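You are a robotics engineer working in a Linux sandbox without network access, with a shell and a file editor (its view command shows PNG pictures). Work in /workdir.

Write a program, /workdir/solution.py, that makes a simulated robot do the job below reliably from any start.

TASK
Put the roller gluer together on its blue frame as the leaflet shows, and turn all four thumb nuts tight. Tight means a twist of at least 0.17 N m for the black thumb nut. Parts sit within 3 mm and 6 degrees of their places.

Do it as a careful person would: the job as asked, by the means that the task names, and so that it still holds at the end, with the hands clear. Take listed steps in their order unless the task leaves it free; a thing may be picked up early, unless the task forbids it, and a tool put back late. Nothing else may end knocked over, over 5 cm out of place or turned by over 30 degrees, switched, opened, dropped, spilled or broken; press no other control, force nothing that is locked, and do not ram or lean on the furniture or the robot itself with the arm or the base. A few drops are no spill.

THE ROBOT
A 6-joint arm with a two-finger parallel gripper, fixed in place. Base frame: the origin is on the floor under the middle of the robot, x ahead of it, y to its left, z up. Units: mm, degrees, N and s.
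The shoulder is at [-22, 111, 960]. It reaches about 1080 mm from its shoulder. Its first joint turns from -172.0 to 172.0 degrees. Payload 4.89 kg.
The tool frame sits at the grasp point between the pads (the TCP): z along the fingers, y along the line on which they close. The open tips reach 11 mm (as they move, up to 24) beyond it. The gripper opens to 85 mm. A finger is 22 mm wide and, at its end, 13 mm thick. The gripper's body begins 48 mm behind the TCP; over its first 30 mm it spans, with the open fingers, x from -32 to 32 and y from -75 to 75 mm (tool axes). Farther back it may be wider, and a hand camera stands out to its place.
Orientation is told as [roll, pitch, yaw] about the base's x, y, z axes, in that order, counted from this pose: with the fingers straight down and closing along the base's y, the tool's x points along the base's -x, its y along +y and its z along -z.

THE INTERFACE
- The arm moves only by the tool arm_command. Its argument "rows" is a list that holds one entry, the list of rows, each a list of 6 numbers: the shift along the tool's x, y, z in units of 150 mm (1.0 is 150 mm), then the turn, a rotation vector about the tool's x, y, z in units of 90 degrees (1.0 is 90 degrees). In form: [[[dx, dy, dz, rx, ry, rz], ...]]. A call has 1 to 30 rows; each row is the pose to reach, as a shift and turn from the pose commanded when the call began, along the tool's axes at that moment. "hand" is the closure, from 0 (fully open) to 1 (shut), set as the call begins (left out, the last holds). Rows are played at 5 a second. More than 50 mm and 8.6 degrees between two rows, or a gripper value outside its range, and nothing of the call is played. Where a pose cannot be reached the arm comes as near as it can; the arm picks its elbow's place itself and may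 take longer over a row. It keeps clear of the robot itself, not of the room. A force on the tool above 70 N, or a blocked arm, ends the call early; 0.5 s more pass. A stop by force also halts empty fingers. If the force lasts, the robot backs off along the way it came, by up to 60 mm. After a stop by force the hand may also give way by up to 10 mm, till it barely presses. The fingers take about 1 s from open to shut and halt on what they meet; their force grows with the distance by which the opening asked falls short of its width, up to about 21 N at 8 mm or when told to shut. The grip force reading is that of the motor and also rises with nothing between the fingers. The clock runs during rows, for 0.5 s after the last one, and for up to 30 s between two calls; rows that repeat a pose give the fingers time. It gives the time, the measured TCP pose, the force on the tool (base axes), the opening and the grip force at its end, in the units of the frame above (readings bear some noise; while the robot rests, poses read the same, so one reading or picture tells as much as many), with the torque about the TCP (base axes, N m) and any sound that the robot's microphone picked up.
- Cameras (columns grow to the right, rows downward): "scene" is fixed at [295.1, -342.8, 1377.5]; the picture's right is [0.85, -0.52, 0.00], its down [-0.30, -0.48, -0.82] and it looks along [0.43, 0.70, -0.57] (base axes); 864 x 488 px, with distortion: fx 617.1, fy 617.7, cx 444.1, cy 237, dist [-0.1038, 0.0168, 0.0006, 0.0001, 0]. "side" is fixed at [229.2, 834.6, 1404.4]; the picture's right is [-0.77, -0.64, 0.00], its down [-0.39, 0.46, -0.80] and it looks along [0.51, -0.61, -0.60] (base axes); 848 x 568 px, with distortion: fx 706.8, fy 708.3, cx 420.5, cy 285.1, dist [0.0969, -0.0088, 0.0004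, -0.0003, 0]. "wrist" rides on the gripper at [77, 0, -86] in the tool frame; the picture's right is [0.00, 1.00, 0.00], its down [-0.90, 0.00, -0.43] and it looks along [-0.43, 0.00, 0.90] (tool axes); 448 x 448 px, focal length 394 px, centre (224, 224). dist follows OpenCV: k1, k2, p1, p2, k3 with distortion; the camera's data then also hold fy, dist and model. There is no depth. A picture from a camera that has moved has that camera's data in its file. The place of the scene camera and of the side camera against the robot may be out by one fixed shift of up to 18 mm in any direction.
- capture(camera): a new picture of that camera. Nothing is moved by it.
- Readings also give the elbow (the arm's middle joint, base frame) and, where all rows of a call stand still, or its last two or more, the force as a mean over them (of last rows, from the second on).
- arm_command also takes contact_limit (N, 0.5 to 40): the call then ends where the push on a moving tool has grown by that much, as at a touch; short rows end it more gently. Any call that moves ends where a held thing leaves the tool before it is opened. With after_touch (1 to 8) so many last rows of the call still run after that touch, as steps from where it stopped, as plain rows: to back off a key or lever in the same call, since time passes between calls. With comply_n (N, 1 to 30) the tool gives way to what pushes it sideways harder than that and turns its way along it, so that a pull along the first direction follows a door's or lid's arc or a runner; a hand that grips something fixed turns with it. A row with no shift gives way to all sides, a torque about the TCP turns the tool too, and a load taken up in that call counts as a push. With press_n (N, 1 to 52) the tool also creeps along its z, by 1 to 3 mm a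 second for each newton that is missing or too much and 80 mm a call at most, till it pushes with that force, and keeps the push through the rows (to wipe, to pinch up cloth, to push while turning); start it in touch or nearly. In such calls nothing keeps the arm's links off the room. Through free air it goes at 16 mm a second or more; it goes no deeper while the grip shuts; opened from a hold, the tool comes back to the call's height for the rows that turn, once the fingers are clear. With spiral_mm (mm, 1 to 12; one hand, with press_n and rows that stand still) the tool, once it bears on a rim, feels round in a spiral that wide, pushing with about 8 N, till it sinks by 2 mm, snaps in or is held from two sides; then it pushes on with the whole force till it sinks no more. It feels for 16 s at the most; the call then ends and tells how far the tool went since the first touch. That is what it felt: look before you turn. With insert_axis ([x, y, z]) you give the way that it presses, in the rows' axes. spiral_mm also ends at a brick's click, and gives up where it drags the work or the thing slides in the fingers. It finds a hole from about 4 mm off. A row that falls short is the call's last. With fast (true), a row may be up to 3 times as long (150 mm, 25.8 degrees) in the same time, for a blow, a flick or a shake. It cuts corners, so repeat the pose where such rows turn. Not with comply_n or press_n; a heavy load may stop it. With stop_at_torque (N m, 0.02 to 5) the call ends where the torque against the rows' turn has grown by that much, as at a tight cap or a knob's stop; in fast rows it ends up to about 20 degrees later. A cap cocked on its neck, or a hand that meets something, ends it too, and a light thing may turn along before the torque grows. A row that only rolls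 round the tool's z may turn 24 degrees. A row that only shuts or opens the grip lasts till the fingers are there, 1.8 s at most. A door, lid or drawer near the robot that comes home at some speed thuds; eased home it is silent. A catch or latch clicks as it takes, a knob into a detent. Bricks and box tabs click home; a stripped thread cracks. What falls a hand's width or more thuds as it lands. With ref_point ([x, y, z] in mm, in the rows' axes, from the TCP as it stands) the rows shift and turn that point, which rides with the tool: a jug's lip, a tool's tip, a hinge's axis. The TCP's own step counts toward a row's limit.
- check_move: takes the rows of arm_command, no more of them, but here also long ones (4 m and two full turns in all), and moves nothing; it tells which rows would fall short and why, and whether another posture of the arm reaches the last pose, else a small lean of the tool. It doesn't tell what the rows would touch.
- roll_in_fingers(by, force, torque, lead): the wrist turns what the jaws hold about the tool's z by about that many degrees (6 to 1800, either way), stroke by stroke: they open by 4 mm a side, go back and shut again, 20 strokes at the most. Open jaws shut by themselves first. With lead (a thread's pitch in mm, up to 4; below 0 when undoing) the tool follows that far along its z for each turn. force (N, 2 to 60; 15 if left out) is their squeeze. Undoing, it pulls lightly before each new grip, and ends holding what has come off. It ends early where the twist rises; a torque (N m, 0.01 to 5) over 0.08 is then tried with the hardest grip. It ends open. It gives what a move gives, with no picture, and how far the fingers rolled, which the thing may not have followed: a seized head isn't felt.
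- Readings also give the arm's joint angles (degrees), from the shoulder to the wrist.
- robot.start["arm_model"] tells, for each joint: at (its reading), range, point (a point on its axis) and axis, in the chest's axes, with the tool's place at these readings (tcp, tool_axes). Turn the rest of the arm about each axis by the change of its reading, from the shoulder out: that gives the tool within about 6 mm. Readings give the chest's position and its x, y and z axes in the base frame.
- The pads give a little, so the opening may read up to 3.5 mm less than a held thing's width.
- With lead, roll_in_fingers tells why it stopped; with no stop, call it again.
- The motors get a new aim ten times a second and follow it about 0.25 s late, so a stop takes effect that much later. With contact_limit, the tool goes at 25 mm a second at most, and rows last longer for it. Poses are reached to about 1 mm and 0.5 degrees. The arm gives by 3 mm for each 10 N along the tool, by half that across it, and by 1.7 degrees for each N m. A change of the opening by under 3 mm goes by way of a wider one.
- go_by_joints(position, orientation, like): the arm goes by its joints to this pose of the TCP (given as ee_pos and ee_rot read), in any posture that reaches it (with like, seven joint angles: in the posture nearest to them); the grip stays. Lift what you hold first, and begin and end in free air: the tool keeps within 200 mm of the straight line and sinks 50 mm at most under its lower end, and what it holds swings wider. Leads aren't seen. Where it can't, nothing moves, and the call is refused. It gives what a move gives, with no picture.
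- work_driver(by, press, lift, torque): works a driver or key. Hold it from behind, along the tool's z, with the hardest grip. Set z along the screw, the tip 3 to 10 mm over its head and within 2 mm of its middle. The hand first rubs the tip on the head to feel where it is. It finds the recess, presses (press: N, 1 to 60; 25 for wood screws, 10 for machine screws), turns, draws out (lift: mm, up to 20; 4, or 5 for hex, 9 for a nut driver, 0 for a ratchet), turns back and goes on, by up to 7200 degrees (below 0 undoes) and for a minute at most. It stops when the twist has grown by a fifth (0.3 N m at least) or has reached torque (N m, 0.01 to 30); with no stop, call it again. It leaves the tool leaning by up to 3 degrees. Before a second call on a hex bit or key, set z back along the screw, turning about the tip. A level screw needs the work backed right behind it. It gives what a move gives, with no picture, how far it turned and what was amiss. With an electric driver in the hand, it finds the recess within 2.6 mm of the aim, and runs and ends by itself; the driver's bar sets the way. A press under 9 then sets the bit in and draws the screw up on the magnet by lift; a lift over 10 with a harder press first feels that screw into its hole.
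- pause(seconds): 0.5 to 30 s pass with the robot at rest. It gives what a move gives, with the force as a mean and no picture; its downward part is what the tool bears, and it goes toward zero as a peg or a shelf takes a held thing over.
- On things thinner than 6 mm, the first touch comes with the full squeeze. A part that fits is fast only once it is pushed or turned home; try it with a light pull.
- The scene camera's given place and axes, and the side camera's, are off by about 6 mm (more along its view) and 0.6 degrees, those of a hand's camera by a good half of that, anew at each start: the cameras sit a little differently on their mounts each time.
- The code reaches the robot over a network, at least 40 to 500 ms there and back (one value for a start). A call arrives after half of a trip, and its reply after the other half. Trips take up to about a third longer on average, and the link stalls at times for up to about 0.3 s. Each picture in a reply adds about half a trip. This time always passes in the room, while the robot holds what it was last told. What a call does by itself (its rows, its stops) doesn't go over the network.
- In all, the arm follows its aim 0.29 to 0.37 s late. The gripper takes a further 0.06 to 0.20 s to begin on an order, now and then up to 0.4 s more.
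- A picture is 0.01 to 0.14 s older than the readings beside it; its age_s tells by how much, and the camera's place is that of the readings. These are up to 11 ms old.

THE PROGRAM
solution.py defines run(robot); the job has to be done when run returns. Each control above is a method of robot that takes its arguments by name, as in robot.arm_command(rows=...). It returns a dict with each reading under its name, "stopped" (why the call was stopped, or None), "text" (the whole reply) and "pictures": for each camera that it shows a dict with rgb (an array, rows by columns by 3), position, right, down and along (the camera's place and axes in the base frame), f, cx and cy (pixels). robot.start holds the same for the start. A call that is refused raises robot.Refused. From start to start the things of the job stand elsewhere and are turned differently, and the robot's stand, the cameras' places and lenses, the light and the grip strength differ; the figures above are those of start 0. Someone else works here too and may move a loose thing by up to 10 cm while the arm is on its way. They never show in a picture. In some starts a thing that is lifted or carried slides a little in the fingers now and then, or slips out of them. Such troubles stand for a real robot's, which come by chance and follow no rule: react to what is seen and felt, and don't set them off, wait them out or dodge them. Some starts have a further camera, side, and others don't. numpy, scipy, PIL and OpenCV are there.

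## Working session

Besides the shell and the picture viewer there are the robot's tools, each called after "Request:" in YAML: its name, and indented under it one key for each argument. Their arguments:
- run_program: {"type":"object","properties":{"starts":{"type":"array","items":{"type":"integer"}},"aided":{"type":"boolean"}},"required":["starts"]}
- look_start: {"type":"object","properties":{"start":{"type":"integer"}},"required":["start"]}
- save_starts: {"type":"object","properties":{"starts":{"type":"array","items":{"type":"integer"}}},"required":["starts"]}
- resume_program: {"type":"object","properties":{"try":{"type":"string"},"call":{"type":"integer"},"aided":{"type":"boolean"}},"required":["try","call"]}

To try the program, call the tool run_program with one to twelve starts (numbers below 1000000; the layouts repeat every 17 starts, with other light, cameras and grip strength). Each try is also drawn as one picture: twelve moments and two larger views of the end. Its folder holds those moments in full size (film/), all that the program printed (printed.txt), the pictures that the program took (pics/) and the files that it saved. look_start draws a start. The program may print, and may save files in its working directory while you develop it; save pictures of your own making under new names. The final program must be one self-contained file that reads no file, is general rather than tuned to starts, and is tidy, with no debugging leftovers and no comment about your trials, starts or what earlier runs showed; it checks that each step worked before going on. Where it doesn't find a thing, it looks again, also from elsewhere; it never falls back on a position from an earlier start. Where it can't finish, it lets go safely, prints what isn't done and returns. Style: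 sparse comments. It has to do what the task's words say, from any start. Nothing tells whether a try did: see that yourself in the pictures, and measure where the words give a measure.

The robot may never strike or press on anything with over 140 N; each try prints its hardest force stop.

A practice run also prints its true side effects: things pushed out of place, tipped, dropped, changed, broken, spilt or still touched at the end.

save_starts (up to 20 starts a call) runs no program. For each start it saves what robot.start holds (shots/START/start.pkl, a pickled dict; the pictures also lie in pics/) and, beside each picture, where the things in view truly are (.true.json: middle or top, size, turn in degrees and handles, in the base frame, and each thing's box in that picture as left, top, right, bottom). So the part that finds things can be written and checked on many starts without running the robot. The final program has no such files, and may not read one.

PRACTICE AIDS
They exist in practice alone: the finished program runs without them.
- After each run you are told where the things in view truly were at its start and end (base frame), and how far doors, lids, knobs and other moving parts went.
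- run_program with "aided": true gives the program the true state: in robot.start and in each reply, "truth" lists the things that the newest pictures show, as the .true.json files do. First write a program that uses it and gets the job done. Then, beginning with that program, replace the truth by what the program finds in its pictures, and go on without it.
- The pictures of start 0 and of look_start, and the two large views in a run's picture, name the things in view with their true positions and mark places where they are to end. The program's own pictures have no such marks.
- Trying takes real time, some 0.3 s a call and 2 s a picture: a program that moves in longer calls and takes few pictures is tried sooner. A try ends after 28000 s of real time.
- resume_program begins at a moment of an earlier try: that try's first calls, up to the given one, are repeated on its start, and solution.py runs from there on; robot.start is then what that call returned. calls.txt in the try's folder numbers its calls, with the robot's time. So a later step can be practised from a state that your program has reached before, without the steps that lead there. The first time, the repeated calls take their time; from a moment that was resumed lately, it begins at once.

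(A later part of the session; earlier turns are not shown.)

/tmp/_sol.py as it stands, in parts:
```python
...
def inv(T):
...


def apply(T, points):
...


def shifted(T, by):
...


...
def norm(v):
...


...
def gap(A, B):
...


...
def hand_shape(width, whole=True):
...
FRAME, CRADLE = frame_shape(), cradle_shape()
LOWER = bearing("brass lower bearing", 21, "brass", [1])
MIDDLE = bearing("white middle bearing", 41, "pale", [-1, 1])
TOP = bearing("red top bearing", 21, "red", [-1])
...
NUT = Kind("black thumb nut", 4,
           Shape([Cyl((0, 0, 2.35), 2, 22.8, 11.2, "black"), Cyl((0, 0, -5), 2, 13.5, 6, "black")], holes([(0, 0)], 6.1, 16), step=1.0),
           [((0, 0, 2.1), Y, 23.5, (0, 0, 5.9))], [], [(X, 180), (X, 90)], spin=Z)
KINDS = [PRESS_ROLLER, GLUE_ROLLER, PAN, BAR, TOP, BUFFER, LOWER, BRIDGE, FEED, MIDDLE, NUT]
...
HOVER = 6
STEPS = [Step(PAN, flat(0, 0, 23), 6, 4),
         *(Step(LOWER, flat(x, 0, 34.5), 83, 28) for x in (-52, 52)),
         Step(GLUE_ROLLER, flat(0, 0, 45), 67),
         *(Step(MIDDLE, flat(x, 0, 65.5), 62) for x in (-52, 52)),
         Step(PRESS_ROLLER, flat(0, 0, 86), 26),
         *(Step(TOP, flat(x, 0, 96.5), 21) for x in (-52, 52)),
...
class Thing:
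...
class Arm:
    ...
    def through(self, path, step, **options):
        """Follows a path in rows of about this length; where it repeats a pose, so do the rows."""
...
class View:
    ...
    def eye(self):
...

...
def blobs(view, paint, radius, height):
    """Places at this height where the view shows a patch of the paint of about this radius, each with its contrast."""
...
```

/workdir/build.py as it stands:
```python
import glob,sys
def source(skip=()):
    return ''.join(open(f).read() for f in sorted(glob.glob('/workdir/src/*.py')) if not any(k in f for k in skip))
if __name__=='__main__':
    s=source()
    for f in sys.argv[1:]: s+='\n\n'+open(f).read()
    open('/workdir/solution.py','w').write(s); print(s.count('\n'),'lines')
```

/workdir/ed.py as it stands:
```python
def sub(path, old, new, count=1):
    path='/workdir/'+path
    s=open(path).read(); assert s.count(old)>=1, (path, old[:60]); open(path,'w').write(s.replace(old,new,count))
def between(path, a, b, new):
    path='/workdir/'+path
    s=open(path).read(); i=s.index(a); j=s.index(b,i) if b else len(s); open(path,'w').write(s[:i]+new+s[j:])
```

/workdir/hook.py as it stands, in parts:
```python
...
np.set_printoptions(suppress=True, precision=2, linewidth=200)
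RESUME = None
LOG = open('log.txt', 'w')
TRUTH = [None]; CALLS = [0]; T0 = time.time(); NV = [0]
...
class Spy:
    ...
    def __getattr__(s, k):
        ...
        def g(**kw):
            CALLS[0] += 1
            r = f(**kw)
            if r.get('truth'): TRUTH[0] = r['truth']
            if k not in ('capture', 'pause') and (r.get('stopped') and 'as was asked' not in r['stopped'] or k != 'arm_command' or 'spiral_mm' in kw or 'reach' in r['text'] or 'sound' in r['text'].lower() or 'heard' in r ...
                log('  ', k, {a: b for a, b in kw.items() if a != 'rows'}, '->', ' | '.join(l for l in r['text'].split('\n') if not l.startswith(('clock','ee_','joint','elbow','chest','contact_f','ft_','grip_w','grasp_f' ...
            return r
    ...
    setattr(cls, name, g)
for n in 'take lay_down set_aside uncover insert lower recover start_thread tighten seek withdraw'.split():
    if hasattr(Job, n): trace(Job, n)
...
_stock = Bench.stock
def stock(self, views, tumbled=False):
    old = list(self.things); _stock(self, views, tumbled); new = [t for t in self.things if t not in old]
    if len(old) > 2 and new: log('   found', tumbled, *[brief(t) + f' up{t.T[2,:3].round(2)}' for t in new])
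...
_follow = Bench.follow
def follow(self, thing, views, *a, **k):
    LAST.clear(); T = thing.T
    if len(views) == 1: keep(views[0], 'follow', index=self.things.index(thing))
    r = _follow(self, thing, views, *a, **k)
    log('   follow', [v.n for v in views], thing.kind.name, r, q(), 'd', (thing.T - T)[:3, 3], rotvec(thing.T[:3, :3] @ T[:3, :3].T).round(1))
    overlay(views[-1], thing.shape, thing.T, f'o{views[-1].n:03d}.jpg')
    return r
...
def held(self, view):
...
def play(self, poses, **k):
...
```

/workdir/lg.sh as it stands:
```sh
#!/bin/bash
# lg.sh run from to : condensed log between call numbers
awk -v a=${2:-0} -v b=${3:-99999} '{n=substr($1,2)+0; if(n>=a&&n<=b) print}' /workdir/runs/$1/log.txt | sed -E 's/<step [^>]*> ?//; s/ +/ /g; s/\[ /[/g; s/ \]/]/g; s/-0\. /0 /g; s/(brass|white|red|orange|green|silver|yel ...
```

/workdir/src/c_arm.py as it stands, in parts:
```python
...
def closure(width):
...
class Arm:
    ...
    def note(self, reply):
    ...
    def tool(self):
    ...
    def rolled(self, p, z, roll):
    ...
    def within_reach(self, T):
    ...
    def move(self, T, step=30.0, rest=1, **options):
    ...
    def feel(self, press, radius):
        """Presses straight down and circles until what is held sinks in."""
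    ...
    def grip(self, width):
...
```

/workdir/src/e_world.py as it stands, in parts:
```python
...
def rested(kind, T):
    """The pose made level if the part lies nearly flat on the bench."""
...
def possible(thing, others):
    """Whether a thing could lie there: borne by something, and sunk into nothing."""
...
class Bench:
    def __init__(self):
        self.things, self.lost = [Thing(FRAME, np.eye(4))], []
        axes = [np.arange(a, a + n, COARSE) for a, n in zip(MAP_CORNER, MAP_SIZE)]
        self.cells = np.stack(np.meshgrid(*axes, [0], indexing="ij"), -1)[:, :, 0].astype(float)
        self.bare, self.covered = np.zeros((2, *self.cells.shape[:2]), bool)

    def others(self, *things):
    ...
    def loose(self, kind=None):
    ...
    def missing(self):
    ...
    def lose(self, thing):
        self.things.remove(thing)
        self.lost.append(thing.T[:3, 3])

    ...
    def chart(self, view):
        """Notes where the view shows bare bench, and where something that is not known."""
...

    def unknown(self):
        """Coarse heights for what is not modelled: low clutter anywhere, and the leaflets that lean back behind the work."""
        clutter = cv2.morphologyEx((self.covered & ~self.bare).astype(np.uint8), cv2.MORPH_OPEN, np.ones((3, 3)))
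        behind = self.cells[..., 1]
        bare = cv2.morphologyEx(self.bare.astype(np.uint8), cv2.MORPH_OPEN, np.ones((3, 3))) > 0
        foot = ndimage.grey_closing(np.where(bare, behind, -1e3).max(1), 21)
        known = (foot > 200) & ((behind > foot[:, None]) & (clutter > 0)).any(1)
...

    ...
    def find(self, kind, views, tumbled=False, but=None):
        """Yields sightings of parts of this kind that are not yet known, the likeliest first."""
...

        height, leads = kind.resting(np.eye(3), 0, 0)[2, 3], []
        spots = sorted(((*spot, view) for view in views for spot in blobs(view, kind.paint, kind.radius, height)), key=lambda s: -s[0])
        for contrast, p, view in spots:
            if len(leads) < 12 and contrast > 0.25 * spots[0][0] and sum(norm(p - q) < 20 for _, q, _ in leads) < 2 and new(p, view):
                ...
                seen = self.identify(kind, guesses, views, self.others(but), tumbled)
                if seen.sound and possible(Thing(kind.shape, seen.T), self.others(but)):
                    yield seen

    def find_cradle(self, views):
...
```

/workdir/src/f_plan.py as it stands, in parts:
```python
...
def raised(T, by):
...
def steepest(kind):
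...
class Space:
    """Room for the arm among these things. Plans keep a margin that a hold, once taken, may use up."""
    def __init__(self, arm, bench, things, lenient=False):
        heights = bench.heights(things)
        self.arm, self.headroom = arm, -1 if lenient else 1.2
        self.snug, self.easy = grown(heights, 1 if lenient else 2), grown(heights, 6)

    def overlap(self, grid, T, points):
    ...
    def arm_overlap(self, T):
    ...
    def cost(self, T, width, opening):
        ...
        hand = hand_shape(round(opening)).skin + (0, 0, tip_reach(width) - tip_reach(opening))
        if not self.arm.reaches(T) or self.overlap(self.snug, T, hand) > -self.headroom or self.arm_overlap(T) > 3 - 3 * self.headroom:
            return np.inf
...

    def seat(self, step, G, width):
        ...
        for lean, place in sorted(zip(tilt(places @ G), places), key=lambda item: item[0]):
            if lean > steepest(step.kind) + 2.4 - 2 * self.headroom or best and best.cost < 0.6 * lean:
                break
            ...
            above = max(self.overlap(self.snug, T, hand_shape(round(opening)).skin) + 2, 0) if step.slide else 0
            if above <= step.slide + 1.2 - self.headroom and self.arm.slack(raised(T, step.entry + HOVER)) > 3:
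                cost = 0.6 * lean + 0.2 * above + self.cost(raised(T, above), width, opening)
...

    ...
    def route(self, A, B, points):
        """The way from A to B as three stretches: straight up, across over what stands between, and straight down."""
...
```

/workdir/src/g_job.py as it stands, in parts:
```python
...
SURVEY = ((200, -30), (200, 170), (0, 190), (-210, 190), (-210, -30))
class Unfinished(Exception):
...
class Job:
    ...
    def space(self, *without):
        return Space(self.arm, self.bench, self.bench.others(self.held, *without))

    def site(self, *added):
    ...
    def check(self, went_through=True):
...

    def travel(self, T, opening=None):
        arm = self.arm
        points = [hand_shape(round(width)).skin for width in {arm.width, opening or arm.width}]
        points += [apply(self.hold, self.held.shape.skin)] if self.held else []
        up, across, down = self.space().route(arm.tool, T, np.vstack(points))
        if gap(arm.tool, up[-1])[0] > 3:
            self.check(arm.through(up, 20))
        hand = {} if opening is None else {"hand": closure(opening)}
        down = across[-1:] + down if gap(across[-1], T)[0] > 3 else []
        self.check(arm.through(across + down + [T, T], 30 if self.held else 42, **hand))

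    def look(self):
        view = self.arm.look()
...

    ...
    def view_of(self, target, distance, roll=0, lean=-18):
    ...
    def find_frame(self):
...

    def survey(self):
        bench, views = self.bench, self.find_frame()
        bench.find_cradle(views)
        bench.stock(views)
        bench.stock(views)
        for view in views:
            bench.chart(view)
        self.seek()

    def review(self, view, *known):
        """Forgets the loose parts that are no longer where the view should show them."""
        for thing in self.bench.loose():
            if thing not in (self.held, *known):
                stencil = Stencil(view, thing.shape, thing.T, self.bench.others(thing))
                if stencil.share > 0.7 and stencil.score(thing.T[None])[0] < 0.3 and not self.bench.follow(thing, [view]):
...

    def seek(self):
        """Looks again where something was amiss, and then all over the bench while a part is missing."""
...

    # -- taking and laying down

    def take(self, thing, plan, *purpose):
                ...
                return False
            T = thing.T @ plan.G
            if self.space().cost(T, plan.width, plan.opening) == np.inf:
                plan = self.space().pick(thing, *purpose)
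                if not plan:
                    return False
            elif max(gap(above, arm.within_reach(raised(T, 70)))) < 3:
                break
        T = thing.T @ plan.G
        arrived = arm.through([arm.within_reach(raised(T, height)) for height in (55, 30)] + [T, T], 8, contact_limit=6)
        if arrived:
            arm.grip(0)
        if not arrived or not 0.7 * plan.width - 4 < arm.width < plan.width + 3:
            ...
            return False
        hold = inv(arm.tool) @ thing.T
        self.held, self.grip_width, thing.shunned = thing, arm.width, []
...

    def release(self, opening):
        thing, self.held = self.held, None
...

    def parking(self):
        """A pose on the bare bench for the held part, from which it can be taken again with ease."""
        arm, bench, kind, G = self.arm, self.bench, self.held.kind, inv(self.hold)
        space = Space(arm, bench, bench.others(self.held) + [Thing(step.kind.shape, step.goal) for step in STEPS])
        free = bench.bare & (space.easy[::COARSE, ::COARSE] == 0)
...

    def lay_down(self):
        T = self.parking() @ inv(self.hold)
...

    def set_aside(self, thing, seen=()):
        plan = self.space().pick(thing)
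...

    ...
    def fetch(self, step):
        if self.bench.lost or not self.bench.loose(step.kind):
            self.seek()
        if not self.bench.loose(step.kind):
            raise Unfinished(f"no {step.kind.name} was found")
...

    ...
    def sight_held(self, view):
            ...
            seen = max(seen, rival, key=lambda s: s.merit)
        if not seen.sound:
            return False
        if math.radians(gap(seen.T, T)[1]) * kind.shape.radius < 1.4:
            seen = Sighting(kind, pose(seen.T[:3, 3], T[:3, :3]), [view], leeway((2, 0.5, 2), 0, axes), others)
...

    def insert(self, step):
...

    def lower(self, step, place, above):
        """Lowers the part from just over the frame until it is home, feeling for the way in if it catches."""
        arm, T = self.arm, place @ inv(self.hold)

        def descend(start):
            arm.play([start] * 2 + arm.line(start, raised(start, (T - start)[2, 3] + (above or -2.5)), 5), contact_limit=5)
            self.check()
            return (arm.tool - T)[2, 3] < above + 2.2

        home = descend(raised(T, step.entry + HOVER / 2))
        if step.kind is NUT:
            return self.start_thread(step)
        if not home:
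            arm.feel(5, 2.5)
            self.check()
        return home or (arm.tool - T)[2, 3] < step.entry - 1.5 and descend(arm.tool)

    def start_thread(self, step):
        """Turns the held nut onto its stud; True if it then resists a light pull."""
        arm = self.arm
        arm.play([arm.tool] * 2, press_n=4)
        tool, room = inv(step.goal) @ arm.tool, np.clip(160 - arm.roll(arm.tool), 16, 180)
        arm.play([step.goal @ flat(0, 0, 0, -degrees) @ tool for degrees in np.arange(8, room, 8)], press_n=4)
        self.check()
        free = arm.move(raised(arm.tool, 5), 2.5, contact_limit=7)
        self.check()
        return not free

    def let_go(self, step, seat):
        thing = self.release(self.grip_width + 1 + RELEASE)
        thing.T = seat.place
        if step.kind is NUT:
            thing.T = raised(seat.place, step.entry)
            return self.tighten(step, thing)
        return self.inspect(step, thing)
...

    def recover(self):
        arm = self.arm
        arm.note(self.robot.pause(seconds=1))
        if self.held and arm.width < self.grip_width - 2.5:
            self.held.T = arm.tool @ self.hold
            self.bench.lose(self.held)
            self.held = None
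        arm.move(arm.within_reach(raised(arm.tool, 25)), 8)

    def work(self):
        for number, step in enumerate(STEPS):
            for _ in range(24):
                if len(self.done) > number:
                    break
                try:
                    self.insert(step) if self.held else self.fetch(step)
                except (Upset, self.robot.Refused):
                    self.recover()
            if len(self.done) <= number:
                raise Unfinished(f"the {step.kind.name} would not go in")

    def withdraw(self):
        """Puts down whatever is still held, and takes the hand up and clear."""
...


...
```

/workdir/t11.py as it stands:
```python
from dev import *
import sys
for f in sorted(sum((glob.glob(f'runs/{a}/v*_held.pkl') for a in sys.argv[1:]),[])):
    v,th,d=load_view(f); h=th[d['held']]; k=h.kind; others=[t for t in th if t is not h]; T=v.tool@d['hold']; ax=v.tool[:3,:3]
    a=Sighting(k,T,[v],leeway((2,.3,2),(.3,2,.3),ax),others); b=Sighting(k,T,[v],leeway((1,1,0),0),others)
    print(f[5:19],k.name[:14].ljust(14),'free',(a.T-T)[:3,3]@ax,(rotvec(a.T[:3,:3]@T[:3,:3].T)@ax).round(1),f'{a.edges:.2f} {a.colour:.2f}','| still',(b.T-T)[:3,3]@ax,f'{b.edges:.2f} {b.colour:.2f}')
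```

```bash
cd /workdir && python - <<'E'
from ed import *
sub('src/f_plan.py','self.arm, self.headroom = arm, -1 if lenient else 1.2','self.arm, self.give = arm, 2.2 * lenient')
sub('src/f_plan.py','self.overlap(self.snug, T, hand) > -self.headroom or self.arm_overlap(T) > 3 - 3 * self.headroom:','self.overlap(self.snug, T, hand) > self.give - 1.2 or self.arm_overlap(T) > 2 * self.give:')
sub('src/f_plan.py','steepest(step.kind) + 2.4 - 2 * self.headroom','steepest(step.kind) + self.give')
sub('src/f_plan.py','step.slide + 1.2 - self.headroom','step.slide + self.give')

g='src/g_job.py'
sub(g,'''        return Space(self.arm, self.bench, self.bench.others(self.held, *without))
''','''        return Space(self.arm, self.bench, self.bench.others(self.held, *without), lenient=bool(self.held))
''')
between(g,'    def travel(','    def look(','''    def travel(self, T, opening=None):
        """Goes to T over whatever stands between; the slow last stretch lets the arm settle there."""
        arm, near = self.arm, self.arm.within_reach(raised(T, 14))
        points = [hand_shape(round(width)).skin for width in {arm.width, opening or arm.width}]
        points += [apply(self.hold, self.held.shape.skin)] if self.held else []
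        up, across, down = self.space().route(arm.tool, near, np.vstack(points))
        if gap(arm.tool, up[-1])[0] > 3:
            self.check(arm.play(arm.rows(up, 20)))
        hand = {} if opening is None else {"hand": closure(opening)}
        self.check(arm.play(arm.rows(across + down, 30 if self.held else 42) + arm.line(near, T, 3) + [T], **hand))

''')
between(g,'    def survey(','    def review(','''    def survey(self):
        bench, views = self.bench, self.find_frame()
        bench.find_cradle(views)
        bench.stock(views)
        for view in views:
            bench.chart(view)
        for x, y in ((0, -40), *SURVEY):
            bench.stock(views)
            if not bench.missing():
                break
            views = views[-9:] + [self.view_of((x, y, 0), 340, 90)]
        bench.foreign = bench.unknown() > 0

''')
between(g,'    def seek(','    # -- taking','''    def seek(self, *kinds):
        """Looks again where something was amiss, and then all over the bench for what was lost or is of these kinds."""
        bench, views = self.bench, []
        doubtful = [(*thing.T[:2, 3], 0) for thing in bench.doubtful]
        places = doubtful + [(0, -40, 40)] + [(x, y, 0) for x, y in SURVEY]
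        for n, (roll, place) in enumerate(itertools.product((0, 90, -90), places)):
            wanted = {*kinds, *(thing.kind for thing in bench.doubtful)}
            if n >= len(doubtful) and not wanted & {*bench.missing()}:
                break
            views = views[-3:] + [self.view_of(place, 340, roll)]
            self.review(views[-1])
            bench.stock(views)
            bench.stock(views, tumbled=wanted)
        bench.doubtful = []

''')
between(g,'''        T = thing.T @ plan.G
        arrived = arm.through(''','''        hold = inv(arm.tool) @ thing.T''','''        T = thing.T @ plan.G
        arrived = self.close_in(T)
        if arrived:
            arm.grip(0)
        if not arrived or not 0.7 * plan.width - 4 < arm.width < plan.width + 3:
            thing.shunned.append(T)
            bench.doubtful.append(thing)
            if arrived:
                arm.grip(plan.opening)
            return False
''')
sub(g,'''    def release(self''','''    def close_in(self, T):
        """Lowers the open hand to T; False if it touches something or does not get there."""
        arm = self.arm
        rows = arm.rows([arm.within_reach(raised(T, height)) for height in (55, 30)] + [raised(T, 9)], 8)
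        for _ in range(3):
            if not arm.play(rows + arm.line(rows[-1] if rows else arm.tool, T, 3) + [T], contact_limit=6):
                return False
            if gap(arm.tool, T)[0] < 1.6:
                return True
            rows = []
        return gap(arm.tool, T)[0] < 2.5

    def release(self''')
sub(g,'[Thing(step.kind.shape, step.goal) for step in STEPS])','[Thing(step.kind.shape, step.goal) for step in STEPS], lenient=True)')
sub(g,'''        if self.bench.lost or not self.bench.loose(step.kind):
            self.seek()
''','''        if self.bench.doubtful:
            self.seek()
        if not self.bench.loose(step.kind):
            self.seek(step.kind)
''')
between(g,'    def lower(','    def start_thread(','''    def lower(self, step, place, above):
        """Lowers the part from just over the frame until it is home, feeling for the way in where it catches."""
        arm, T = self.arm, place @ inv(self.hold)
        outward = X if place[0, 3] > 0 else -X

        def height():
            return (arm.tool - T)[2, 3]

        def descend(start, limit, drift=0.0):
            end = shifted(start, ((T - start)[2, 3] + (above or -2.5)) * Z + drift * outward)
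            arm.play([start] * 2 + arm.line(start, end, 5), contact_limit=limit)
            self.check()
            return height() < above + 2.2

        # Bearings are kept outward in their guides, clear of the rollers' shoulders.
        drift = 0.7 * (step.kind in (LOWER, MIDDLE, TOP))
        if descend(raised(T, step.entry + HOVER / 2), 5, drift) and step.kind is not NUT:
            return True
        if step.kind is NUT:
            return self.start_thread(step)
        if height() > step.entry - 2.5:
            arm.feel(5, 2.5)
            self.check()
            if height() > step.entry - 1.5:
                return False
            if descend(arm.tool, 7, drift):
                return True
        line = arm.tool
        for size, way in itertools.product((1.1, 2.0), (outward, -outward, Y, -Y)):
            if descend(shifted(line, size * way + ((arm.tool - line)[2, 3] + 1.5) * Z), 8):
                return True
        return False

''')
between(g,'    def recover(','    def work(','''    def recover(self):
        """After an upset: notes the loss of the held part, and lets go of it over bare bench if it is caught askew."""
        arm = self.arm
        arm.note(self.robot.pause(seconds=1))
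        if self.held and abs(arm.width - self.grip_width) > 2.5:
            thing, self.held = self.held, None
            thing.T = arm.tool @ self.hold
            self.bench.lose(thing)
            if arm.width > 0.7 and arm.tool[2, 3] > thing.shape.radius + 45:
                self.unload(thing)
            arm.grip(max(self.grip_width, arm.width) + 12)
        arm.move(arm.within_reach(raised(arm.tool, 25)), 8)

    def unload(self, thing):
        arm, size = self.arm, thing.shape.radius
        T = arm.rolled(self.roomiest(size + 30)[0], -Z, arm.roll(arm.tool))
        self.travel(raised(T, 25), margin=2 * size)
        arm.move(raised(T, 25), 4, contact_limit=3)
        thing.T = arm.tool

''')
w='src/e_world.py'
sub(w,'self.things, self.lost = [Thing(FRAME, np.eye(4))], []','self.things, self.doubtful = [Thing(FRAME, np.eye(4))], []')
sub(w,'self.bare, self.covered = np.zeros((2, *self.cells.shape[:2]), bool)','self.bare, self.covered, self.foreign = np.zeros((3, *self.cells.shape[:2]), bool)')
sub(w,'self.lost.append(thing.T[:3, 3])','self.doubtful.append(thing)')
E
grep -n "lost" src/*.py hook.py
```

```text
src/g_job.py:141:        """Looks again where something was amiss, and then all over the bench for what was lost or is of these kinds."""
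hook.py:115:    pickle.dump(dict(dump(job), bare=job.bench.bare, covered=job.bench.covered, lost=job.bench.lost, done=len(job.done), grip_width=job.grip_width,
hook.py:121:    b.bare, b.covered, b.lost, job.done, job.grip_width, job.hold = d['bare'], d['covered'], d['lost'], STEPS[:d['done']], d['grip_width'], d['hold']
```

```bash
cd /workdir && python - <<'E'
from ed import *
g='src/g_job.py'
between(g,'    def recover(','    def withdraw(','''    def recover(self):
        """After an upset: notes the loss of the held part, and puts it down on bare bench if the fingers caught it askew."""
        arm, thing = self.arm, self.held
        arm.note(self.robot.pause(seconds=1))
        if thing and abs(arm.width - self.grip_width) > 2.5:
            opening = max(self.grip_width, arm.width) + 12
            if arm.width > 0.7:
                self.grip_width, self.hold = arm.width, shifted(self.hold, thing.shape.radius * Z)
                self.touch_down(thing.shape.radius)
            self.bench.lose(self.release(opening))
        arm.move(arm.within_reach(raised(arm.tool, 25)), 8)

    def work(self):
        upset = False
        for number, step in enumerate(STEPS):
            for _ in range(30):
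                if len(self.done) > number:
                    break
                try:
                    if upset:
                        self.recover()
                    elif self.held:
                        self.insert(step)
                    else:
                        self.fetch(step)
                    upset = False
                except (Upset, self.robot.Refused):
                    upset = True
            if len(self.done) <= number:
                raise Unfinished(f"the {step.kind.name} would not go in")

''')
between(g,'    def lay_down(','    def set_aside(','''    def touch_down(self, depth):
        T = self.parking() @ inv(self.hold)
        self.travel(raised(T, 15))
        self.arm.move(raised(T, -depth), 2, contact_limit=3)
        self.check()

    def lay_down(self):
        self.touch_down(8)
        thing = self.release(self.grip_width + 12)
        thing.T = rested(thing.kind, thing.T)

''')
sub(g,'''            bench.stock(views)
            bench.stock(views, tumbled=wanted)''','''            bench.stock(views)
            bench.stock(views, wanted)''')
w='src/e_world.py'
sub(w,'''        spots = sorted(((*spot, view) for view in views for spot in blobs(view, kind.paint, kind.radius, height)), key=lambda s: -s[0])
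''','''        spots = [(contrast, p, view) for view in (views[-1:] if tumbled else views)
                 for contrast, p in blobs(view, kind.paint, kind.radius, height) if not tumbled or self.within(p)]
        spots.sort(key=lambda spot: -spot[0])
''')
sub(w,'''    def unknown(self):''','''    def within(self, p):
        """Whether a place is on the known bench, and not on something that stood there before the work began."""
        away = np.linalg.norm((self.cells - p)[..., :2], axis=2)
        return self.bare[away < 70].any() and self.foreign[away < 12].sum() < 12

    def unknown(self):''')
between(w,'    def stock(','    def follow(','''    def stock(self, views, fallen=None):
        """Adds the parts that the views show, up to the number in the kit; fallen kinds may lie any way up."""
        for kind in KINDS:
            missing, found = self.missing().count(kind), []
            if not missing or fallen is not None and kind not in fallen:
                continue
            for seen in self.find(kind, views, tumbled=fallen is not None):
                found.append((seen.merit, Thing(kind.shape, rested(kind, seen.T), kind)))
                self.things.append(found[-1][1])
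                if sum(merit > 1.9 for merit, _ in found) >= missing:
                    break
            for _, thing in sorted(found, key=lambda item: -item[0])[missing:]:
                self.things.remove(thing)

''')
sub(w,'if seen.sound and possible(','if seen.sound and seen.ground > 0.35 and possible(')
sub('hook.py','lost=job.bench.lost,','foreign=job.bench.foreign,')
sub('hook.py',"b.bare, b.covered, b.lost, job.done, job.grip_width, job.hold = d['bare'], d['covered'], d['lost'],","b.bare, b.covered, b.foreign, job.done, job.grip_width, job.hold = d['bare'], d['covered'], d['foreign'],")
sub('hook.py','''def stock(self, views, tumbled=False):
    old = list(self.things); _stock(self, views, tumbled)''','''def stock(self, views, fallen=None):
    tumbled = fallen is not None; old = list(self.things); _stock(self, views, fallen)''')
sub('hook.py','''            CALLS[0] += 1
''','''            CALLS[0] += 1
            if time.time() - T0 > LIMIT[0]: LIMIT[0] = 1e9; raise Unfinished('DEV TIME LIMIT')
''')
sub('hook.py','RESUME = None\n','RESUME = None; LIMIT = [2700]\n')
sub('hook.py',"'take lay_down","'take close_in lay_down")
E
python build.py && OMP_NUM_THREADS=1 python t11.py '019_start*' | cut -c1-150 | awk 'NR%3==0' | head -50
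```

```text
1633 lines
019_start20/v0 orange glue pa free [-1.61 -0.37  1.69] [ 0.1 -0.   0.1] 0.75 0.89 | still [ 0.43 -0.54  0.  ] 0.73 0.87
019_start20/v0 brass lower be free [-0.93 -0.64  1.05] [-0.1 -1.1 -0.1] 0.91 0.87 | still [ 0.03 -0.69  0.  ] 0.89 0.86
019_start20/v0 white middle b free [-0.28 -0.66  0.82] [-0.2 -0.3  0.1] 0.92 0.53 | still [ 0.03 -0.63 -0.01] 0.85 0.63
019_start20/v0 red top bearin free [ 0.19 -0.63  0.18] [-0.1  1.3  0.1] 0.87 0.82 | still [ 0.42 -0.64  0.  ] 0.87 0.82
019_start24/v0 orange glue pa free [-2.12  0.24  1.75] [-0.  -0.4 -0.1] 0.73 0.72 | still [0.01 0.76 0.  ] 0.62 0.71
019_start24/v0 orange glue pa free [-1.08 -0.26  0.8 ] [0. 0. 0.] 0.67 0.90 | still [-0.37 -0.48 -0.  ] 0.66 0.89
019_start24/v0 orange glue pa free [ 0.24 -0.03  0.67] [ 0.5 -0.1 -0.1] 0.84 0.83 | still [ 0.3  -0.19  0.14] 0.79 0.78
019_start24/v0 brass lower be free [-0.91  0.81  1.  ] [ 0.1 -1.2  0.1] 0.95 0.86 | still [ 0.02  0.89 -0.  ] 0.93 0.84
019_start24/v0 white middle b free [-0.91  0.92  1.22] [ 0.2 -0.5  0.2] 0.96 0.49 | still [ 0.38  1.01 -0.21] 0.94 0.51
019_start24/v0 red top bearin free [-1.4   0.9   1.48] [0.1 0.4 0.1] 0.90 0.76 | still [-0.55  1.06 -0.  ] 0.88 0.79
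019_start24/v0 yellow rubber  free [-0.34  0.55 -0.15] [ 0.  -0.2 -0. ] 0.82 0.67 | still [-0.42  0.62  0.  ] 0.82 0.67
019_start29/v0 brass lower be free [-0.29  0.18  0.62] [-0.  -0.2  0.1] 0.82 0.65 | still [0.02 0.18 0.  ] 0.79 0.66
019_start29/v0 brass glue rol free [-0.07  0.15 -0.94] [-0.   0.1 -0. ] 0.87 0.79 | still [-0.71  0.16  0.  ] 0.80 0.76
019_start29/v0 white middle b free [-0.49  0.15  0.62] [ 0.  -0.7 -0. ] 0.87 0.50 | still [0.22 0.17 0.  ] 0.84 0.46
019_start29/v0 white middle b free [-0.36  0.15  0.39] [-0.  -0.8  0. ] 0.83 0.54 | still [0.23 0.17 0.  ] 0.79 0.51
019_start29/v0 white middle b free [-0.94  0.08  1.14] [ 0.1 -0.2 -0. ] 0.87 0.45 | still [0.03 0.09 0.  ] 0.84 0.50
019_start29/v0 white middle b free [-0.34  0.11  0.71] [-0.   0.6  0. ] 0.84 0.48 | still [0.1  0.11 0.  ] 0.85 0.48
019_start29/v0 white middle b free [-0.64  0.1   0.7 ] [-0.  -0.7 -0. ] 0.86 0.54 | still [-0.01  0.11  0.  ] 0.84 0.54
019_start29/v0 white middle b free [-0.51  0.16  0.3 ] [ 0.1 -1.1  0.1] 0.86 0.59 | still [ 0.04  0.22 -0.  ] 0.84 0.56
019_start29/v0 white middle b free [-0.55  0.16  0.35] [ 0.1 -1.1  0.1] 0.85 0.49 | still [ 0.04  0.21 -0.  ] 0.84 0.51
019_start29/v0 white middle b free [-0.44  0.19  0.24] [ 0. -1.  0.] 0.86 0.60 | still [-0.02  0.2   0.  ] 0.84 0.60
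019_start29/v0 white middle b free [-0.68  0.06  0.47] [ 0.1 -1.  -0.3] 0.85 0.52 | still [0.02 0.03 0.  ] 0.78 0.46
019_start29/v0 white middle b free [-0.31  0.14  0.62] [ 0.1  0.3 -0.3] 0.79 0.39 | still [0.07 0.1  0.  ] 0.79 0.49
019_start29/v0 white middle b free [-0.14  0.12  0.5 ] [ 0.2  0.5 -0.3] 0.81 0.42 | still [0.08 0.07 0.  ] 0.83 0.51
019_start29/v0 white middle b free [-0.54  0.1   0.83] [ 0.2  0.1 -0.3] 0.83 0.39 | still [0.05 0.06 0.  ] 0.82 0.52
019_start29/v0 white middle b free [-0.8   0.17  0.84] [ 0.1 -0.9 -0. ] 0.87 0.53 | still [ 0.09  0.22 -0.  ] 0.83 0.52
019_start29/v0 white middle b free [-0.06  0.02  0.72] [ 0.   0.7 -0.2] 0.69 0.47 | still [-0.07 -0.03 -0.  ] 0.67 0.47
019_start29/v0 white middle b free [-0.25 -0.01  0.26] [ 0.1  0.1 -0.2] 0.64 0.47 | still [-0.08 -0.05 -0.  ] 0.64 0.49
019_start29/v0 white middle b free [-0.71  0.05  0.7 ] [ 0.1 -1.1 -0. ] 0.89 0.49 | still [0.11 0.07 0.  ] 0.84 0.35
019_start29/v1 red top bearin free [-1.04  0.17  1.46] [-0.  -1.3  0.3] 0.84 0.88 | still [ 0.17  0.22 -0.  ] 0.83 0.90
019_start29/v1 red top bearin free [-0.53  0.16  0.8 ] [-0.  -1.2  0.1] 0.88 0.89 | still [-0.22  0.21  0.  ] 0.87 0.91
```

```bash
cd /workdir && python - <<'E'
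from ed import *
g='src/g_job.py'
sub(g,'''        if not seen.sound:
            return False
        if math.radians''','''        if not seen.sound and (seen.colour < 0.15 or seen.edges < 0.7):
            return False
        if math.radians''')
E
python build.py hook.py && python -c "import ast;ast.parse(open('solution.py').read())" && python -m pyflakes solution.py 2>&1 | head
```

```text
1780 lines
python3.13: No module named pyflakes
```

Request:
run_program:
  starts: [34,36,38,46]
  aided: true

```text
start 34: the program ran to its end; ended at 1308 s after 316 calls; force stops 0; side effects: none; picture: runs/021_start34/film.png
truly, at the start (base frame, mm): brass lower bearing middle [927.0, 331.0, 750.0], turned 179.0 degrees; brass lower bearing middle [548.0, 474.0, 750.0], turned 107.0 degrees; white middle bearing middle [610.0, 461.0, 760.0], turned 171.0 degrees; white middle bearing middle [816.0, 442.0, 760.0], turned 128.0 degrees; red top bearing middle [611.0, 379.0, 750.0], turned -11.0 degrees; red top bearing middle [671.0, 534.0, 750.0], turned 111.0 degrees; orange glue pan middle [691.0, 431.0, 752.0], turned -78.0 degrees; brass glue roller middle [825.0, 267.0, 776.0], turned -93.0 degrees; green press roller middle [678.0, 121.0, 756.0], turned 62.0 degrees; silver bridge plate middle [830.0, 38.0, 753.0], turned 1.0 degrees; yellow rubber buffer middle [552.0, 187.0, 745.0], turned -122.0 degrees; yellow rubber buffer middle [757.0, 131.0, 745.0], turned 97.0 degrees; cream feed plate middle [836.0, 135.0, 745.0], turned -92.0 degrees; purple guide bar middle [546.0, 381.0, 747.0], turned 156.0 degrees; black thumb nut middle [704.0, 102.0, 748.0], turned 46.0 degrees; black thumb nut middle [708.0, 374.0, 748.0], turned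 97.0 degrees
truly, at the end (base frame, mm): brass lower bearing middle [675.0, 203.0, 774.0], turned 90.0 degrees; brass lower bearing middle [675.0, 307.0, 774.0], turned 90.0 degrees; white middle bearing middle [675.0, 203.0, 805.0], turned 90.0 degrees; white middle bearing middle [675.0, 308.0, 805.0], turned 90.0 degrees; red top bearing middle [675.0, 203.0, 836.0], turned -90.0 degrees; red top bearing middle [675.0, 307.0, 836.0], turned 90.0 degrees; orange glue pan middle [674.0, 255.0, 764.0], turned -89.0 degrees; brass glue roller middle [675.0, 241.0, 785.0], turned -90.0 degrees; green press roller middle [675.0, 256.0, 825.0], turned 90.0 degrees; silver bridge plate middle [675.0, 256.0, 859.0], turned 90.0 degrees; yellow rubber buffer middle [656.0, 308.0, 859.0], turned -10.0 degrees; yellow rubber buffer middle [694.0, 204.0, 859.0], turned 112.0 degrees; cream feed plate middle [588.0, 246.0, 804.0], turned -90.0 degrees; purple guide bar middle [580.0, 229.0, 816.0], turned 90.0 degrees; black thumb nut middle [607.0, 229.0, 831.0], turned -124.0 degrees; black thumb nut middle [694.0, 203.0, 872.0], turned -83.0 degrees
The gluer is together, and its four thumb nuts are tight.
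done 18 calls 316 1673s

start 36: the program ran to its end; ended at 1300 s after 304 calls; force stops 0; side effects: none; picture: runs/021_start36/film.png
truly, at the start (base frame, mm): brass lower bearing middle [497.0, 417.0, 750.0], turned -174.0 degrees; brass lower bearing middle [440.0, 68.0, 750.0], turned -139.0 degrees; white middle bearing middle [484.0, 125.0, 760.0], turned 90.0 degrees; white middle bearing middle [825.0, 343.0, 760.0], turned -35.0 degrees; red top bearing middle [553.0, 477.0, 750.0], turned -107.0 degrees; red top bearing middle [787.0, 462.0, 750.0], turned 123.0 degrees; orange glue pan middle [593.0, 403.0, 752.0], turned -117.0 degrees; brass glue roller middle [581.0, 113.0, 773.0], turned -77.0 degrees; green press roller middle [740.0, 95.0, 756.0], turned -175.0 degrees; silver bridge plate middle [751.0, -5.0, 753.0], turned 145.0 degrees; yellow rubber buffer middle [620.0, 0.0, 745.0], turned -126.0 degrees; yellow rubber buffer middle [437.0, -19.0, 745.0], turned -9.0 degrees; cream feed plate middle [550.0, 49.0, 745.0], turned -174.0 degrees; purple guide bar middle [722.0, 396.0, 747.0], turned -80.0 degrees; black thumb nut middle [446.0, -60.0, 748.0], turned -149.0 degrees; black thumb nut middle [474.0, 259.0, 748.0], turned 8.0 degrees
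truly, at the end (base frame, mm): brass lower bearing middle [575.0, 153.0, 774.0], turned -89.0 degrees; brass lower bearing middle [575.0, 257.0, 774.0], turned -90.0 degrees; white middle bearing middle [575.0, 258.0, 805.0], turned 90.0 degrees; white middle bearing middle [575.0, 153.0, 805.0], turned -90.0 degrees; red top bearing middle [575.0, 153.0, 836.0], turned -90.0 degrees; red top bearing middle [575.0, 257.0, 836.0], turned 90.0 degrees; orange glue pan middle [576.0, 205.0, 764.0], turned 90.0 degrees; brass glue roller middle [575.0, 190.0, 785.0], turned -90.0 degrees; green press roller middle [575.0, 205.0, 825.0], turned -90.0 degrees; silver bridge plate middle [575.0, 206.0, 859.0], turned -90.0 degrees; yellow rubber buffer middle [594.0, 153.0, 859.0], turned -122.0 degrees; yellow rubber buffer middle [556.0, 258.0, 859.0], turned 123.0 degrees; cream feed plate middle [488.0, 197.0, 804.0], turned -90.0 degrees; purple guide bar middle [478.0, 179.0, 816.0], turned -90.0 degrees; black thumb nut middle [507.0, 179.0, 831.0], turned -168.0 degrees; black thumb nut middle [452.0, 179.0, 831.0], turned -41.0 degrees
The gluer is together, and its four thumb nuts are tight.
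done 18 calls 304 1622s

start 38: the program ran to its end; ended at 1193 s after 288 calls; force stops 0; side effects: none; picture: runs/021_start38/film.png
truly, at the start (base frame, mm): brass lower bearing middle [720.0, 519.0, 750.0], turned -81.0 degrees; brass lower bearing middle [707.0, 421.0, 750.0], turned 95.0 degrees; white middle bearing middle [620.0, 538.0, 760.0], turned 11.0 degrees; white middle bearing middle [756.0, 573.0, 760.0], turned 24.0 degrees; red top bearing middle [590.0, 463.0, 750.0], turned -65.0 degrees; red top bearing middle [707.0, 573.0, 750.0], turned -162.0 degrees; orange glue pan middle [840.0, 497.0, 752.0], turned -82.0 degrees; brass glue roller middle [957.0, 424.0, 764.0], turned -83.0 degrees; green press roller middle [832.0, 417.0, 756.0], turned 0.0 degrees; silver bridge plate middle [918.0, 86.0, 753.0], turned 175.0 degrees; yellow rubber buffer middle [965.0, 283.0, 745.0], turned -176.0 degrees; yellow rubber buffer middle [606.0, 237.0, 745.0], turned 110.0 degrees; cream feed plate middle [880.0, 194.0, 745.0], turned -113.0 degrees; purple guide bar middle [708.0, 113.0, 747.0], turned 145.0 degrees; black thumb nut middle [618.0, 391.0, 748.0], turned 63.0 degrees; black thumb nut middle [622.0, 194.0, 748.0], turned -23.0 degrees
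truly, at the end (base frame, mm): brass lower bearing middle [725.0, 357.0, 774.0], turned -90.0 degrees; brass lower bearing middle [725.0, 253.0, 774.0], turned 90.0 degrees; white middle bearing middle [725.0, 357.0, 805.0], turned 90.0 degrees; white middle bearing middle [725.0, 253.0, 805.0], turned 90.0 degrees; red top bearing middle [725.0, 357.0, 836.0], turned -90.0 degrees; red top bearing middle [725.0, 253.0, 836.0], turned -90.0 degrees; orange glue pan middle [725.0, 306.0, 764.0], turned -90.0 degrees; brass glue roller middle [725.0, 291.0, 785.0], turned -90.0 degrees; green press roller middle [724.0, 305.0, 825.0], turned 90.0 degrees; silver bridge plate middle [725.0, 305.0, 859.0], turned -90.0 degrees; yellow rubber buffer middle [705.0, 357.0, 859.0], turned -174.0 degrees; yellow rubber buffer middle [745.0, 254.0, 859.0], turned -142.0 degrees; cream feed plate middle [638.0, 297.0, 804.0], turned -90.0 degrees; purple guide bar middle [629.0, 279.0, 816.0], turned -90.0 degrees; black thumb nut middle [744.0, 253.0, 872.0], turned -129.0 degrees; black thumb nut middle [705.0, 357.0, 872.0], turned 143.0 degrees
The gluer is together, and its four thumb nuts are tight.
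done 18 calls 288 1501s

start 46: the program ran to its end; ended at 725 s after 256 calls; force stops 0; side effects: pressed on gluer frame with the arm or base; picture: runs/021_start46/film.png
truly, at the start (base frame, mm): brass lower bearing middle [831.0, 410.0, 750.0], turned 4.0 degrees; brass lower bearing middle [695.0, 455.0, 750.0], turned -16.0 degrees; white middle bearing middle [774.0, 494.0, 760.0], turned -142.0 degrees; white middle bearing middle [784.0, 628.0, 760.0], turned -146.0 degrees; red top bearing middle [692.0, 564.0, 750.0], turned -76.0 degrees; red top bearing middle [830.0, 567.0, 750.0], turned -156.0 degrees; orange glue pan middle [953.0, 579.0, 752.0], turned 17.0 degrees; brass glue roller middle [843.0, 300.0, 764.0], turned 92.0 degrees; green press roller middle [621.0, 281.0, 756.0], turned 85.0 degrees; silver bridge plate middle [922.0, 168.0, 753.0], turned -5.0 degrees; yellow rubber buffer middle [813.0, 179.0, 745.0], turned 96.0 degrees; yellow rubber buffer middle [1011.0, 276.0, 745.0], turned 78.0 degrees; cream feed plate middle [936.0, 266.0, 745.0], turned -94.0 degrees; purple guide bar middle [969.0, 482.0, 747.0], turned -88.0 degrees; black thumb nut middle [740.0, 164.0, 748.0], turned -34.0 degrees; black thumb nut middle [696.0, 267.0, 748.0], turned 49.0 degrees
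truly, at the end (base frame, mm): brass lower bearing middle [831.0, 410.0, 750.0], turned 4.0 degrees; brass lower bearing middle [695.0, 455.0, 750.0], turned -16.0 degrees; white middle bearing middle [774.0, 494.0, 760.0], turned -142.0 degrees; white middle bearing middle [784.0, 628.0, 760.0], turned -146.0 degrees; red top bearing middle [692.0, 564.0, 750.0], turned -76.0 degrees; red top bearing middle [830.0, 567.0, 750.0], turned -156.0 degrees; orange glue pan middle [953.0, 579.0, 752.0], turned 17.0 degrees; brass glue roller middle [843.0, 300.0, 764.0], turned 92.0 degrees; green press roller middle [621.0, 281.0, 756.0], turned 85.0 degrees; silver bridge plate middle [922.0, 168.0, 753.0], turned -5.0 degrees; yellow rubber buffer middle [813.0, 179.0, 745.0], turned 96.0 degrees; yellow rubber buffer middle [1011.0, 276.0, 745.0], turned 78.0 degrees; cream feed plate middle [936.0, 266.0, 745.0], turned -94.0 degrees; purple guide bar middle [969.0, 482.0, 747.0], turned -88.0 degrees; black thumb nut middle [740.0, 164.0, 748.0], turned -34.0 degrees; black thumb nut middle [696.0, 267.0, 748.0], turned 49.0 degrees
Stopped: the orange glue pan would not go in.
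Not fitted: orange glue pan, brass lower bearing, brass lower bearing, brass glue roller, white middle bearing, white middle bearing, green press roller, red top bearing, red top bearing, silver bridge plate, yellow rubber buffer, yellow rubber buffer, black thumb nut, black thumb nut, cream feed plate, purple guide bar, black thumb nut, black thumb nut
done 0 calls 256 863s
```

View /workdir/runs/021_start36/film.png

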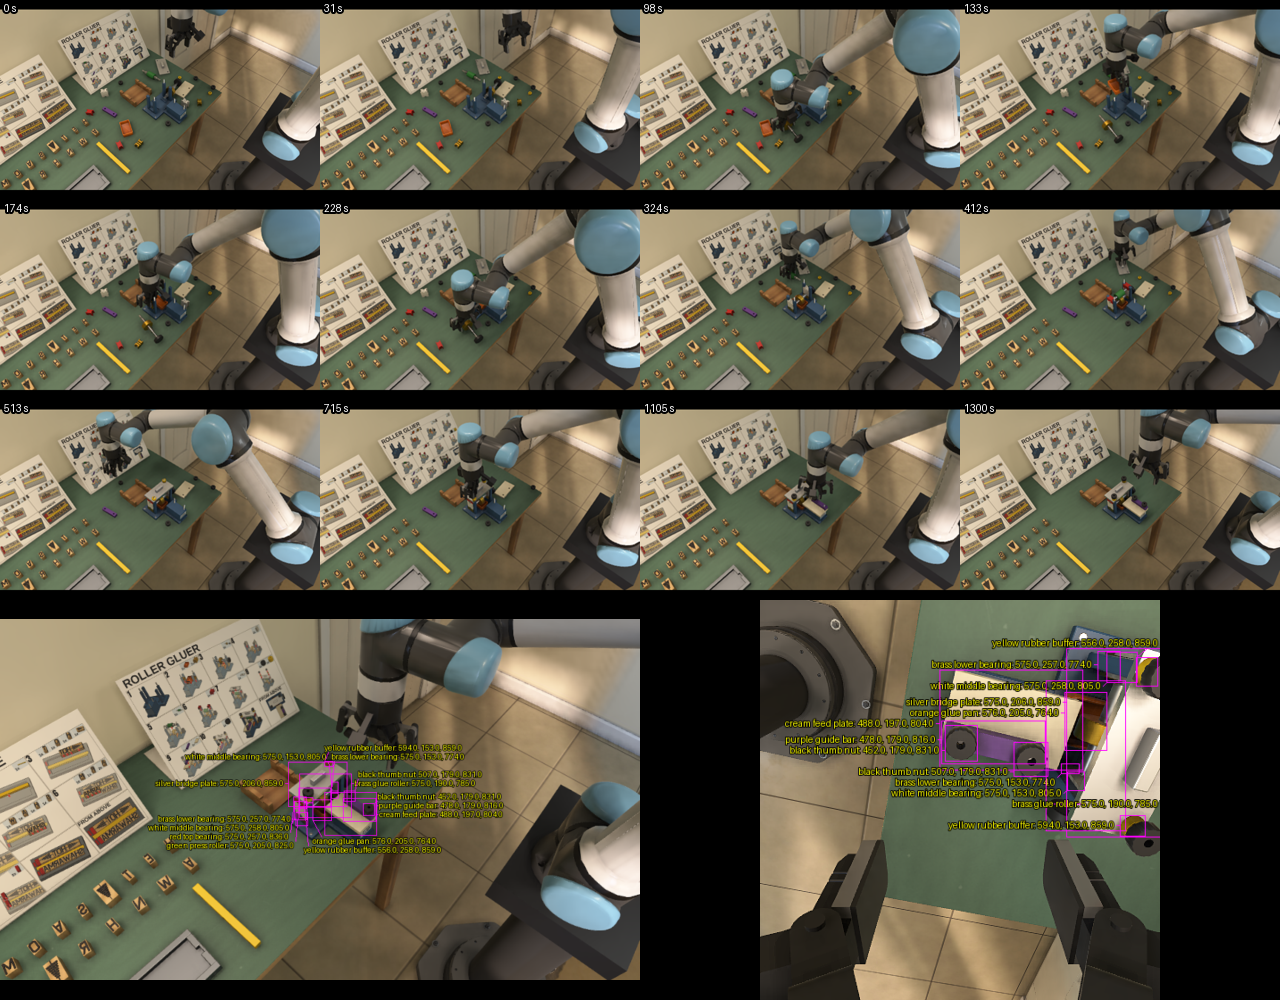

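```bash
cd /workdir && ./lg.sh 021_start46 0 75 220 | head -60; cat runs/021_start46/printed.txt | head -20
```

```text
[21 96s] survey 20 missing [] mount [78.44 2.49 -86.78] origin [775.12 355.64 739.33]
[21 117s] take <glue pan [-224.8 178.7 12.]> <plan c93 w70/83 G[-31. 0. 19.] t35> .
[23 136s] follow [11] glue pan True (0.91 0.84 0.91 sh1.0) d [0.34 0.09 0.] [0 0 -0.3]
[23 136s] close_in .
[24 139s] play True to [-215.77 149.35 31.44] err [1.52 2.02 9.15] 0.73 f [-0.5 -0.9 0.1]
[25 140s] play True to [-215.77 149.35 31.44] err [2.52 4.12 9.85] 0.91 f [0 -0.8 0.5]
[26 142s] arm_command {'contact_limit': 6} -> the forearm leant on something, up to 80 N | hardest press of base, trunk or arm so far: 78 N | stops so far: 1 | stopped in row 4: the arm was blocked (forearm on something 
[26 142s] play False to [-215.77 149.35 31.44] err [9.63 10.92 15.65] 0.88 f [0.1 0.7 0.1]
[26 142s] = close_in False
[26 142s] = take False
[26 142s] seek
[29 147s] view 12 [-225. 179. 0.] missing []
[29 154s] take <glue pan [-224.5 178.8 12.]> <plan c105 w70/83 G[-31. 0. 19.] t35> .
[31 162s] follow [13] glue pan True (0.91 0.87 0.89 sh1.0) d [0.12 0.03 0.] [0. 0. 0.]
[31 162s] close_in .
[32 165s] play True to [-215.63 149.39 31.44] err [1.97 2.49 8.96] 0.66 f [-0.3 0.4 0.3]
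[33 166s] play True to [-215.63 149.39 31.44] err [5.07 2.99 7.66] 0.74 f [-0.1 0.3 -0.1]
[34 168s] arm_command {'contact_limit': 6} -> the forearm leant on something, up to 74 N | hardest press of base, trunk or arm so far: 78 N | stops so far: 2 | stopped in row 3: the arm was blocked (forearm on something 
[34 168s] play False to [-215.63 149.39 31.44] err [2.97 4.99 8.16] 0.87 f [-0.2 0.4 0.4]
[34 168s] = close_in False
[34 168s] = take False
[34 168s] seek
[37 173s] view 14 [-224. 179. 0.] missing []
[37 180s] take <glue pan [-224.4 178.8 12.]> <plan c117 w70/83 G[-31. 0. 19.] t35> .
[39 188s] follow [15] glue pan True (0.92 0.82 0.90 sh1.0) d [-0.05 0.25 -0.] [0 0 0.1]
[39 188s] close_in .
[40 191s] play True to [-215.61 149.66 31.44] err [0.45 2.22 7.95] 0.54 f [-0.3 0.6 0.]
[41 192s] play True to [-215.61 149.66 31.44] err [3.55 3.32 8.15] 0.72 f [0. 0.2 -0.]
[42 194s] arm_command {'contact_limit': 6} -> the forearm leant on something, up to 81 N | hardest press of base, trunk or arm so far: 81 N | stops so far: 3 | stopped in row 5: the arm was blocked (forearm on something 
[42 194s] play False to [-215.61 149.66 31.44] err [10.76 11.51 16.45] 1.05 f [0.9 -0.5 0.1]
[42 194s] = close_in False
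[42 194s] = take False
[42 194s] seek
[45 199s] view 16 [-224. 179. 0.] missing []
[45 209s] take <glue pan [-224.4 179.1 12.]> <plan c129 w70/83 G[-31. 0. 19.] t35> .
[47 215s] follow [17] glue pan True (0.92 0.84 0.89 sh1.0) d [-0.13 -0.3 0.] [0. 0. -0.2]
[47 215s] close_in .
[48 218s] play True to [-215.85 149.33 31.44] err [0.12 3.65 9.95] 0.91 f [0. -0.2 0.6]
[49 219s] arm_command {'contact_limit': 6} -> the forearm leant on something, up to 74 N | hardest press of base, trunk or arm so far: 81 N | stops so far: 4 | stopped in row 5: the arm was blocked (forearm on something 
[49 219s] play False to [-215.85 149.33 31.44] err [3.82 4.34 8.95] 0.94 f [-1.6 -0.3 0.1]
[49 219s] = close_in False
[49 219s] = take False
[49 219s] seek
[52 225s] view 18 [-225. 179. 0.] missing []
[52 232s] take <glue pan [-224.6 178.8 12.]> <plan c141 w70/83 G[-31. 0. 19.] t35> .
[54 239s] follow [19] glue pan True (0.90 0.81 0.90 sh1.0) d [0.16 -0.42 0.] [0. 0. 0.2]
[54 239s] close_in .
[55 242s] play True to [-215.57 148.95 31.44] err [2.04 2.63 10.75] 0.85 f [0 -0.3 -1.7]
[56 244s] arm_command {'contact_limit': 6} -> the forearm leant on something, up to 71 N | hardest press of base, trunk or arm so far: 81 N | stops so far: 5 | stopped in row 5: the arm was blocked (forearm on something 
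[56 244s] play False to [-215.57 148.95 31.44] err [0.94 4.93 11.55] 1.33 f [-0.3 -0.1 -0.2]
[56 244s] = close_in False
[56 244s] = take False
[56 244s] seek
[59 248s] view 20 [-224. 178. 0.] missing []
[59 256s] take <glue pan [-224.4 178.4 12.]> <plan c153 w70/83 G[-31. 0. 19.] t35> .
[61 264s] follow [21] glue pan True (0.93 0.87 0.90 sh1.0) d [0.01 0.18 -0.] [0 0 -0.1]
[61 265s] close_in .
[62 267s] play True to [-215.62 149.11 31.44] err [1.88 1.66 9.84] 0.64 f [0.7 0.3 -0.]
[63 268s] play True to [-215.62 149.11 31.44] err [3.88 3.36 6.04] 0.46 f [0.1 -0.4 -0.2]
[64 269s] arm_command {'contact_limit': 6} -> the forearm leant on something, up to 82 N | hardest press of base, trunk or arm so far: 82 N | stops so far: 6 | stopped in row 4: the arm was blocked (forearm on something 
Stopped: the orange glue pan would not go in.
Not fitted: orange glue pan, brass lower bearing, brass lower bearing, brass glue roller, white middle bearing, white middle bearing, green press roller, red top bearing, red top bearing, silver bridge plate, yellow rubber buffer, yellow rubber buffer, black thumb nut, black thumb nut, cream feed plate, purple guide bar, black thumb nut, black thumb nut
done 0 calls 256 863s
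```

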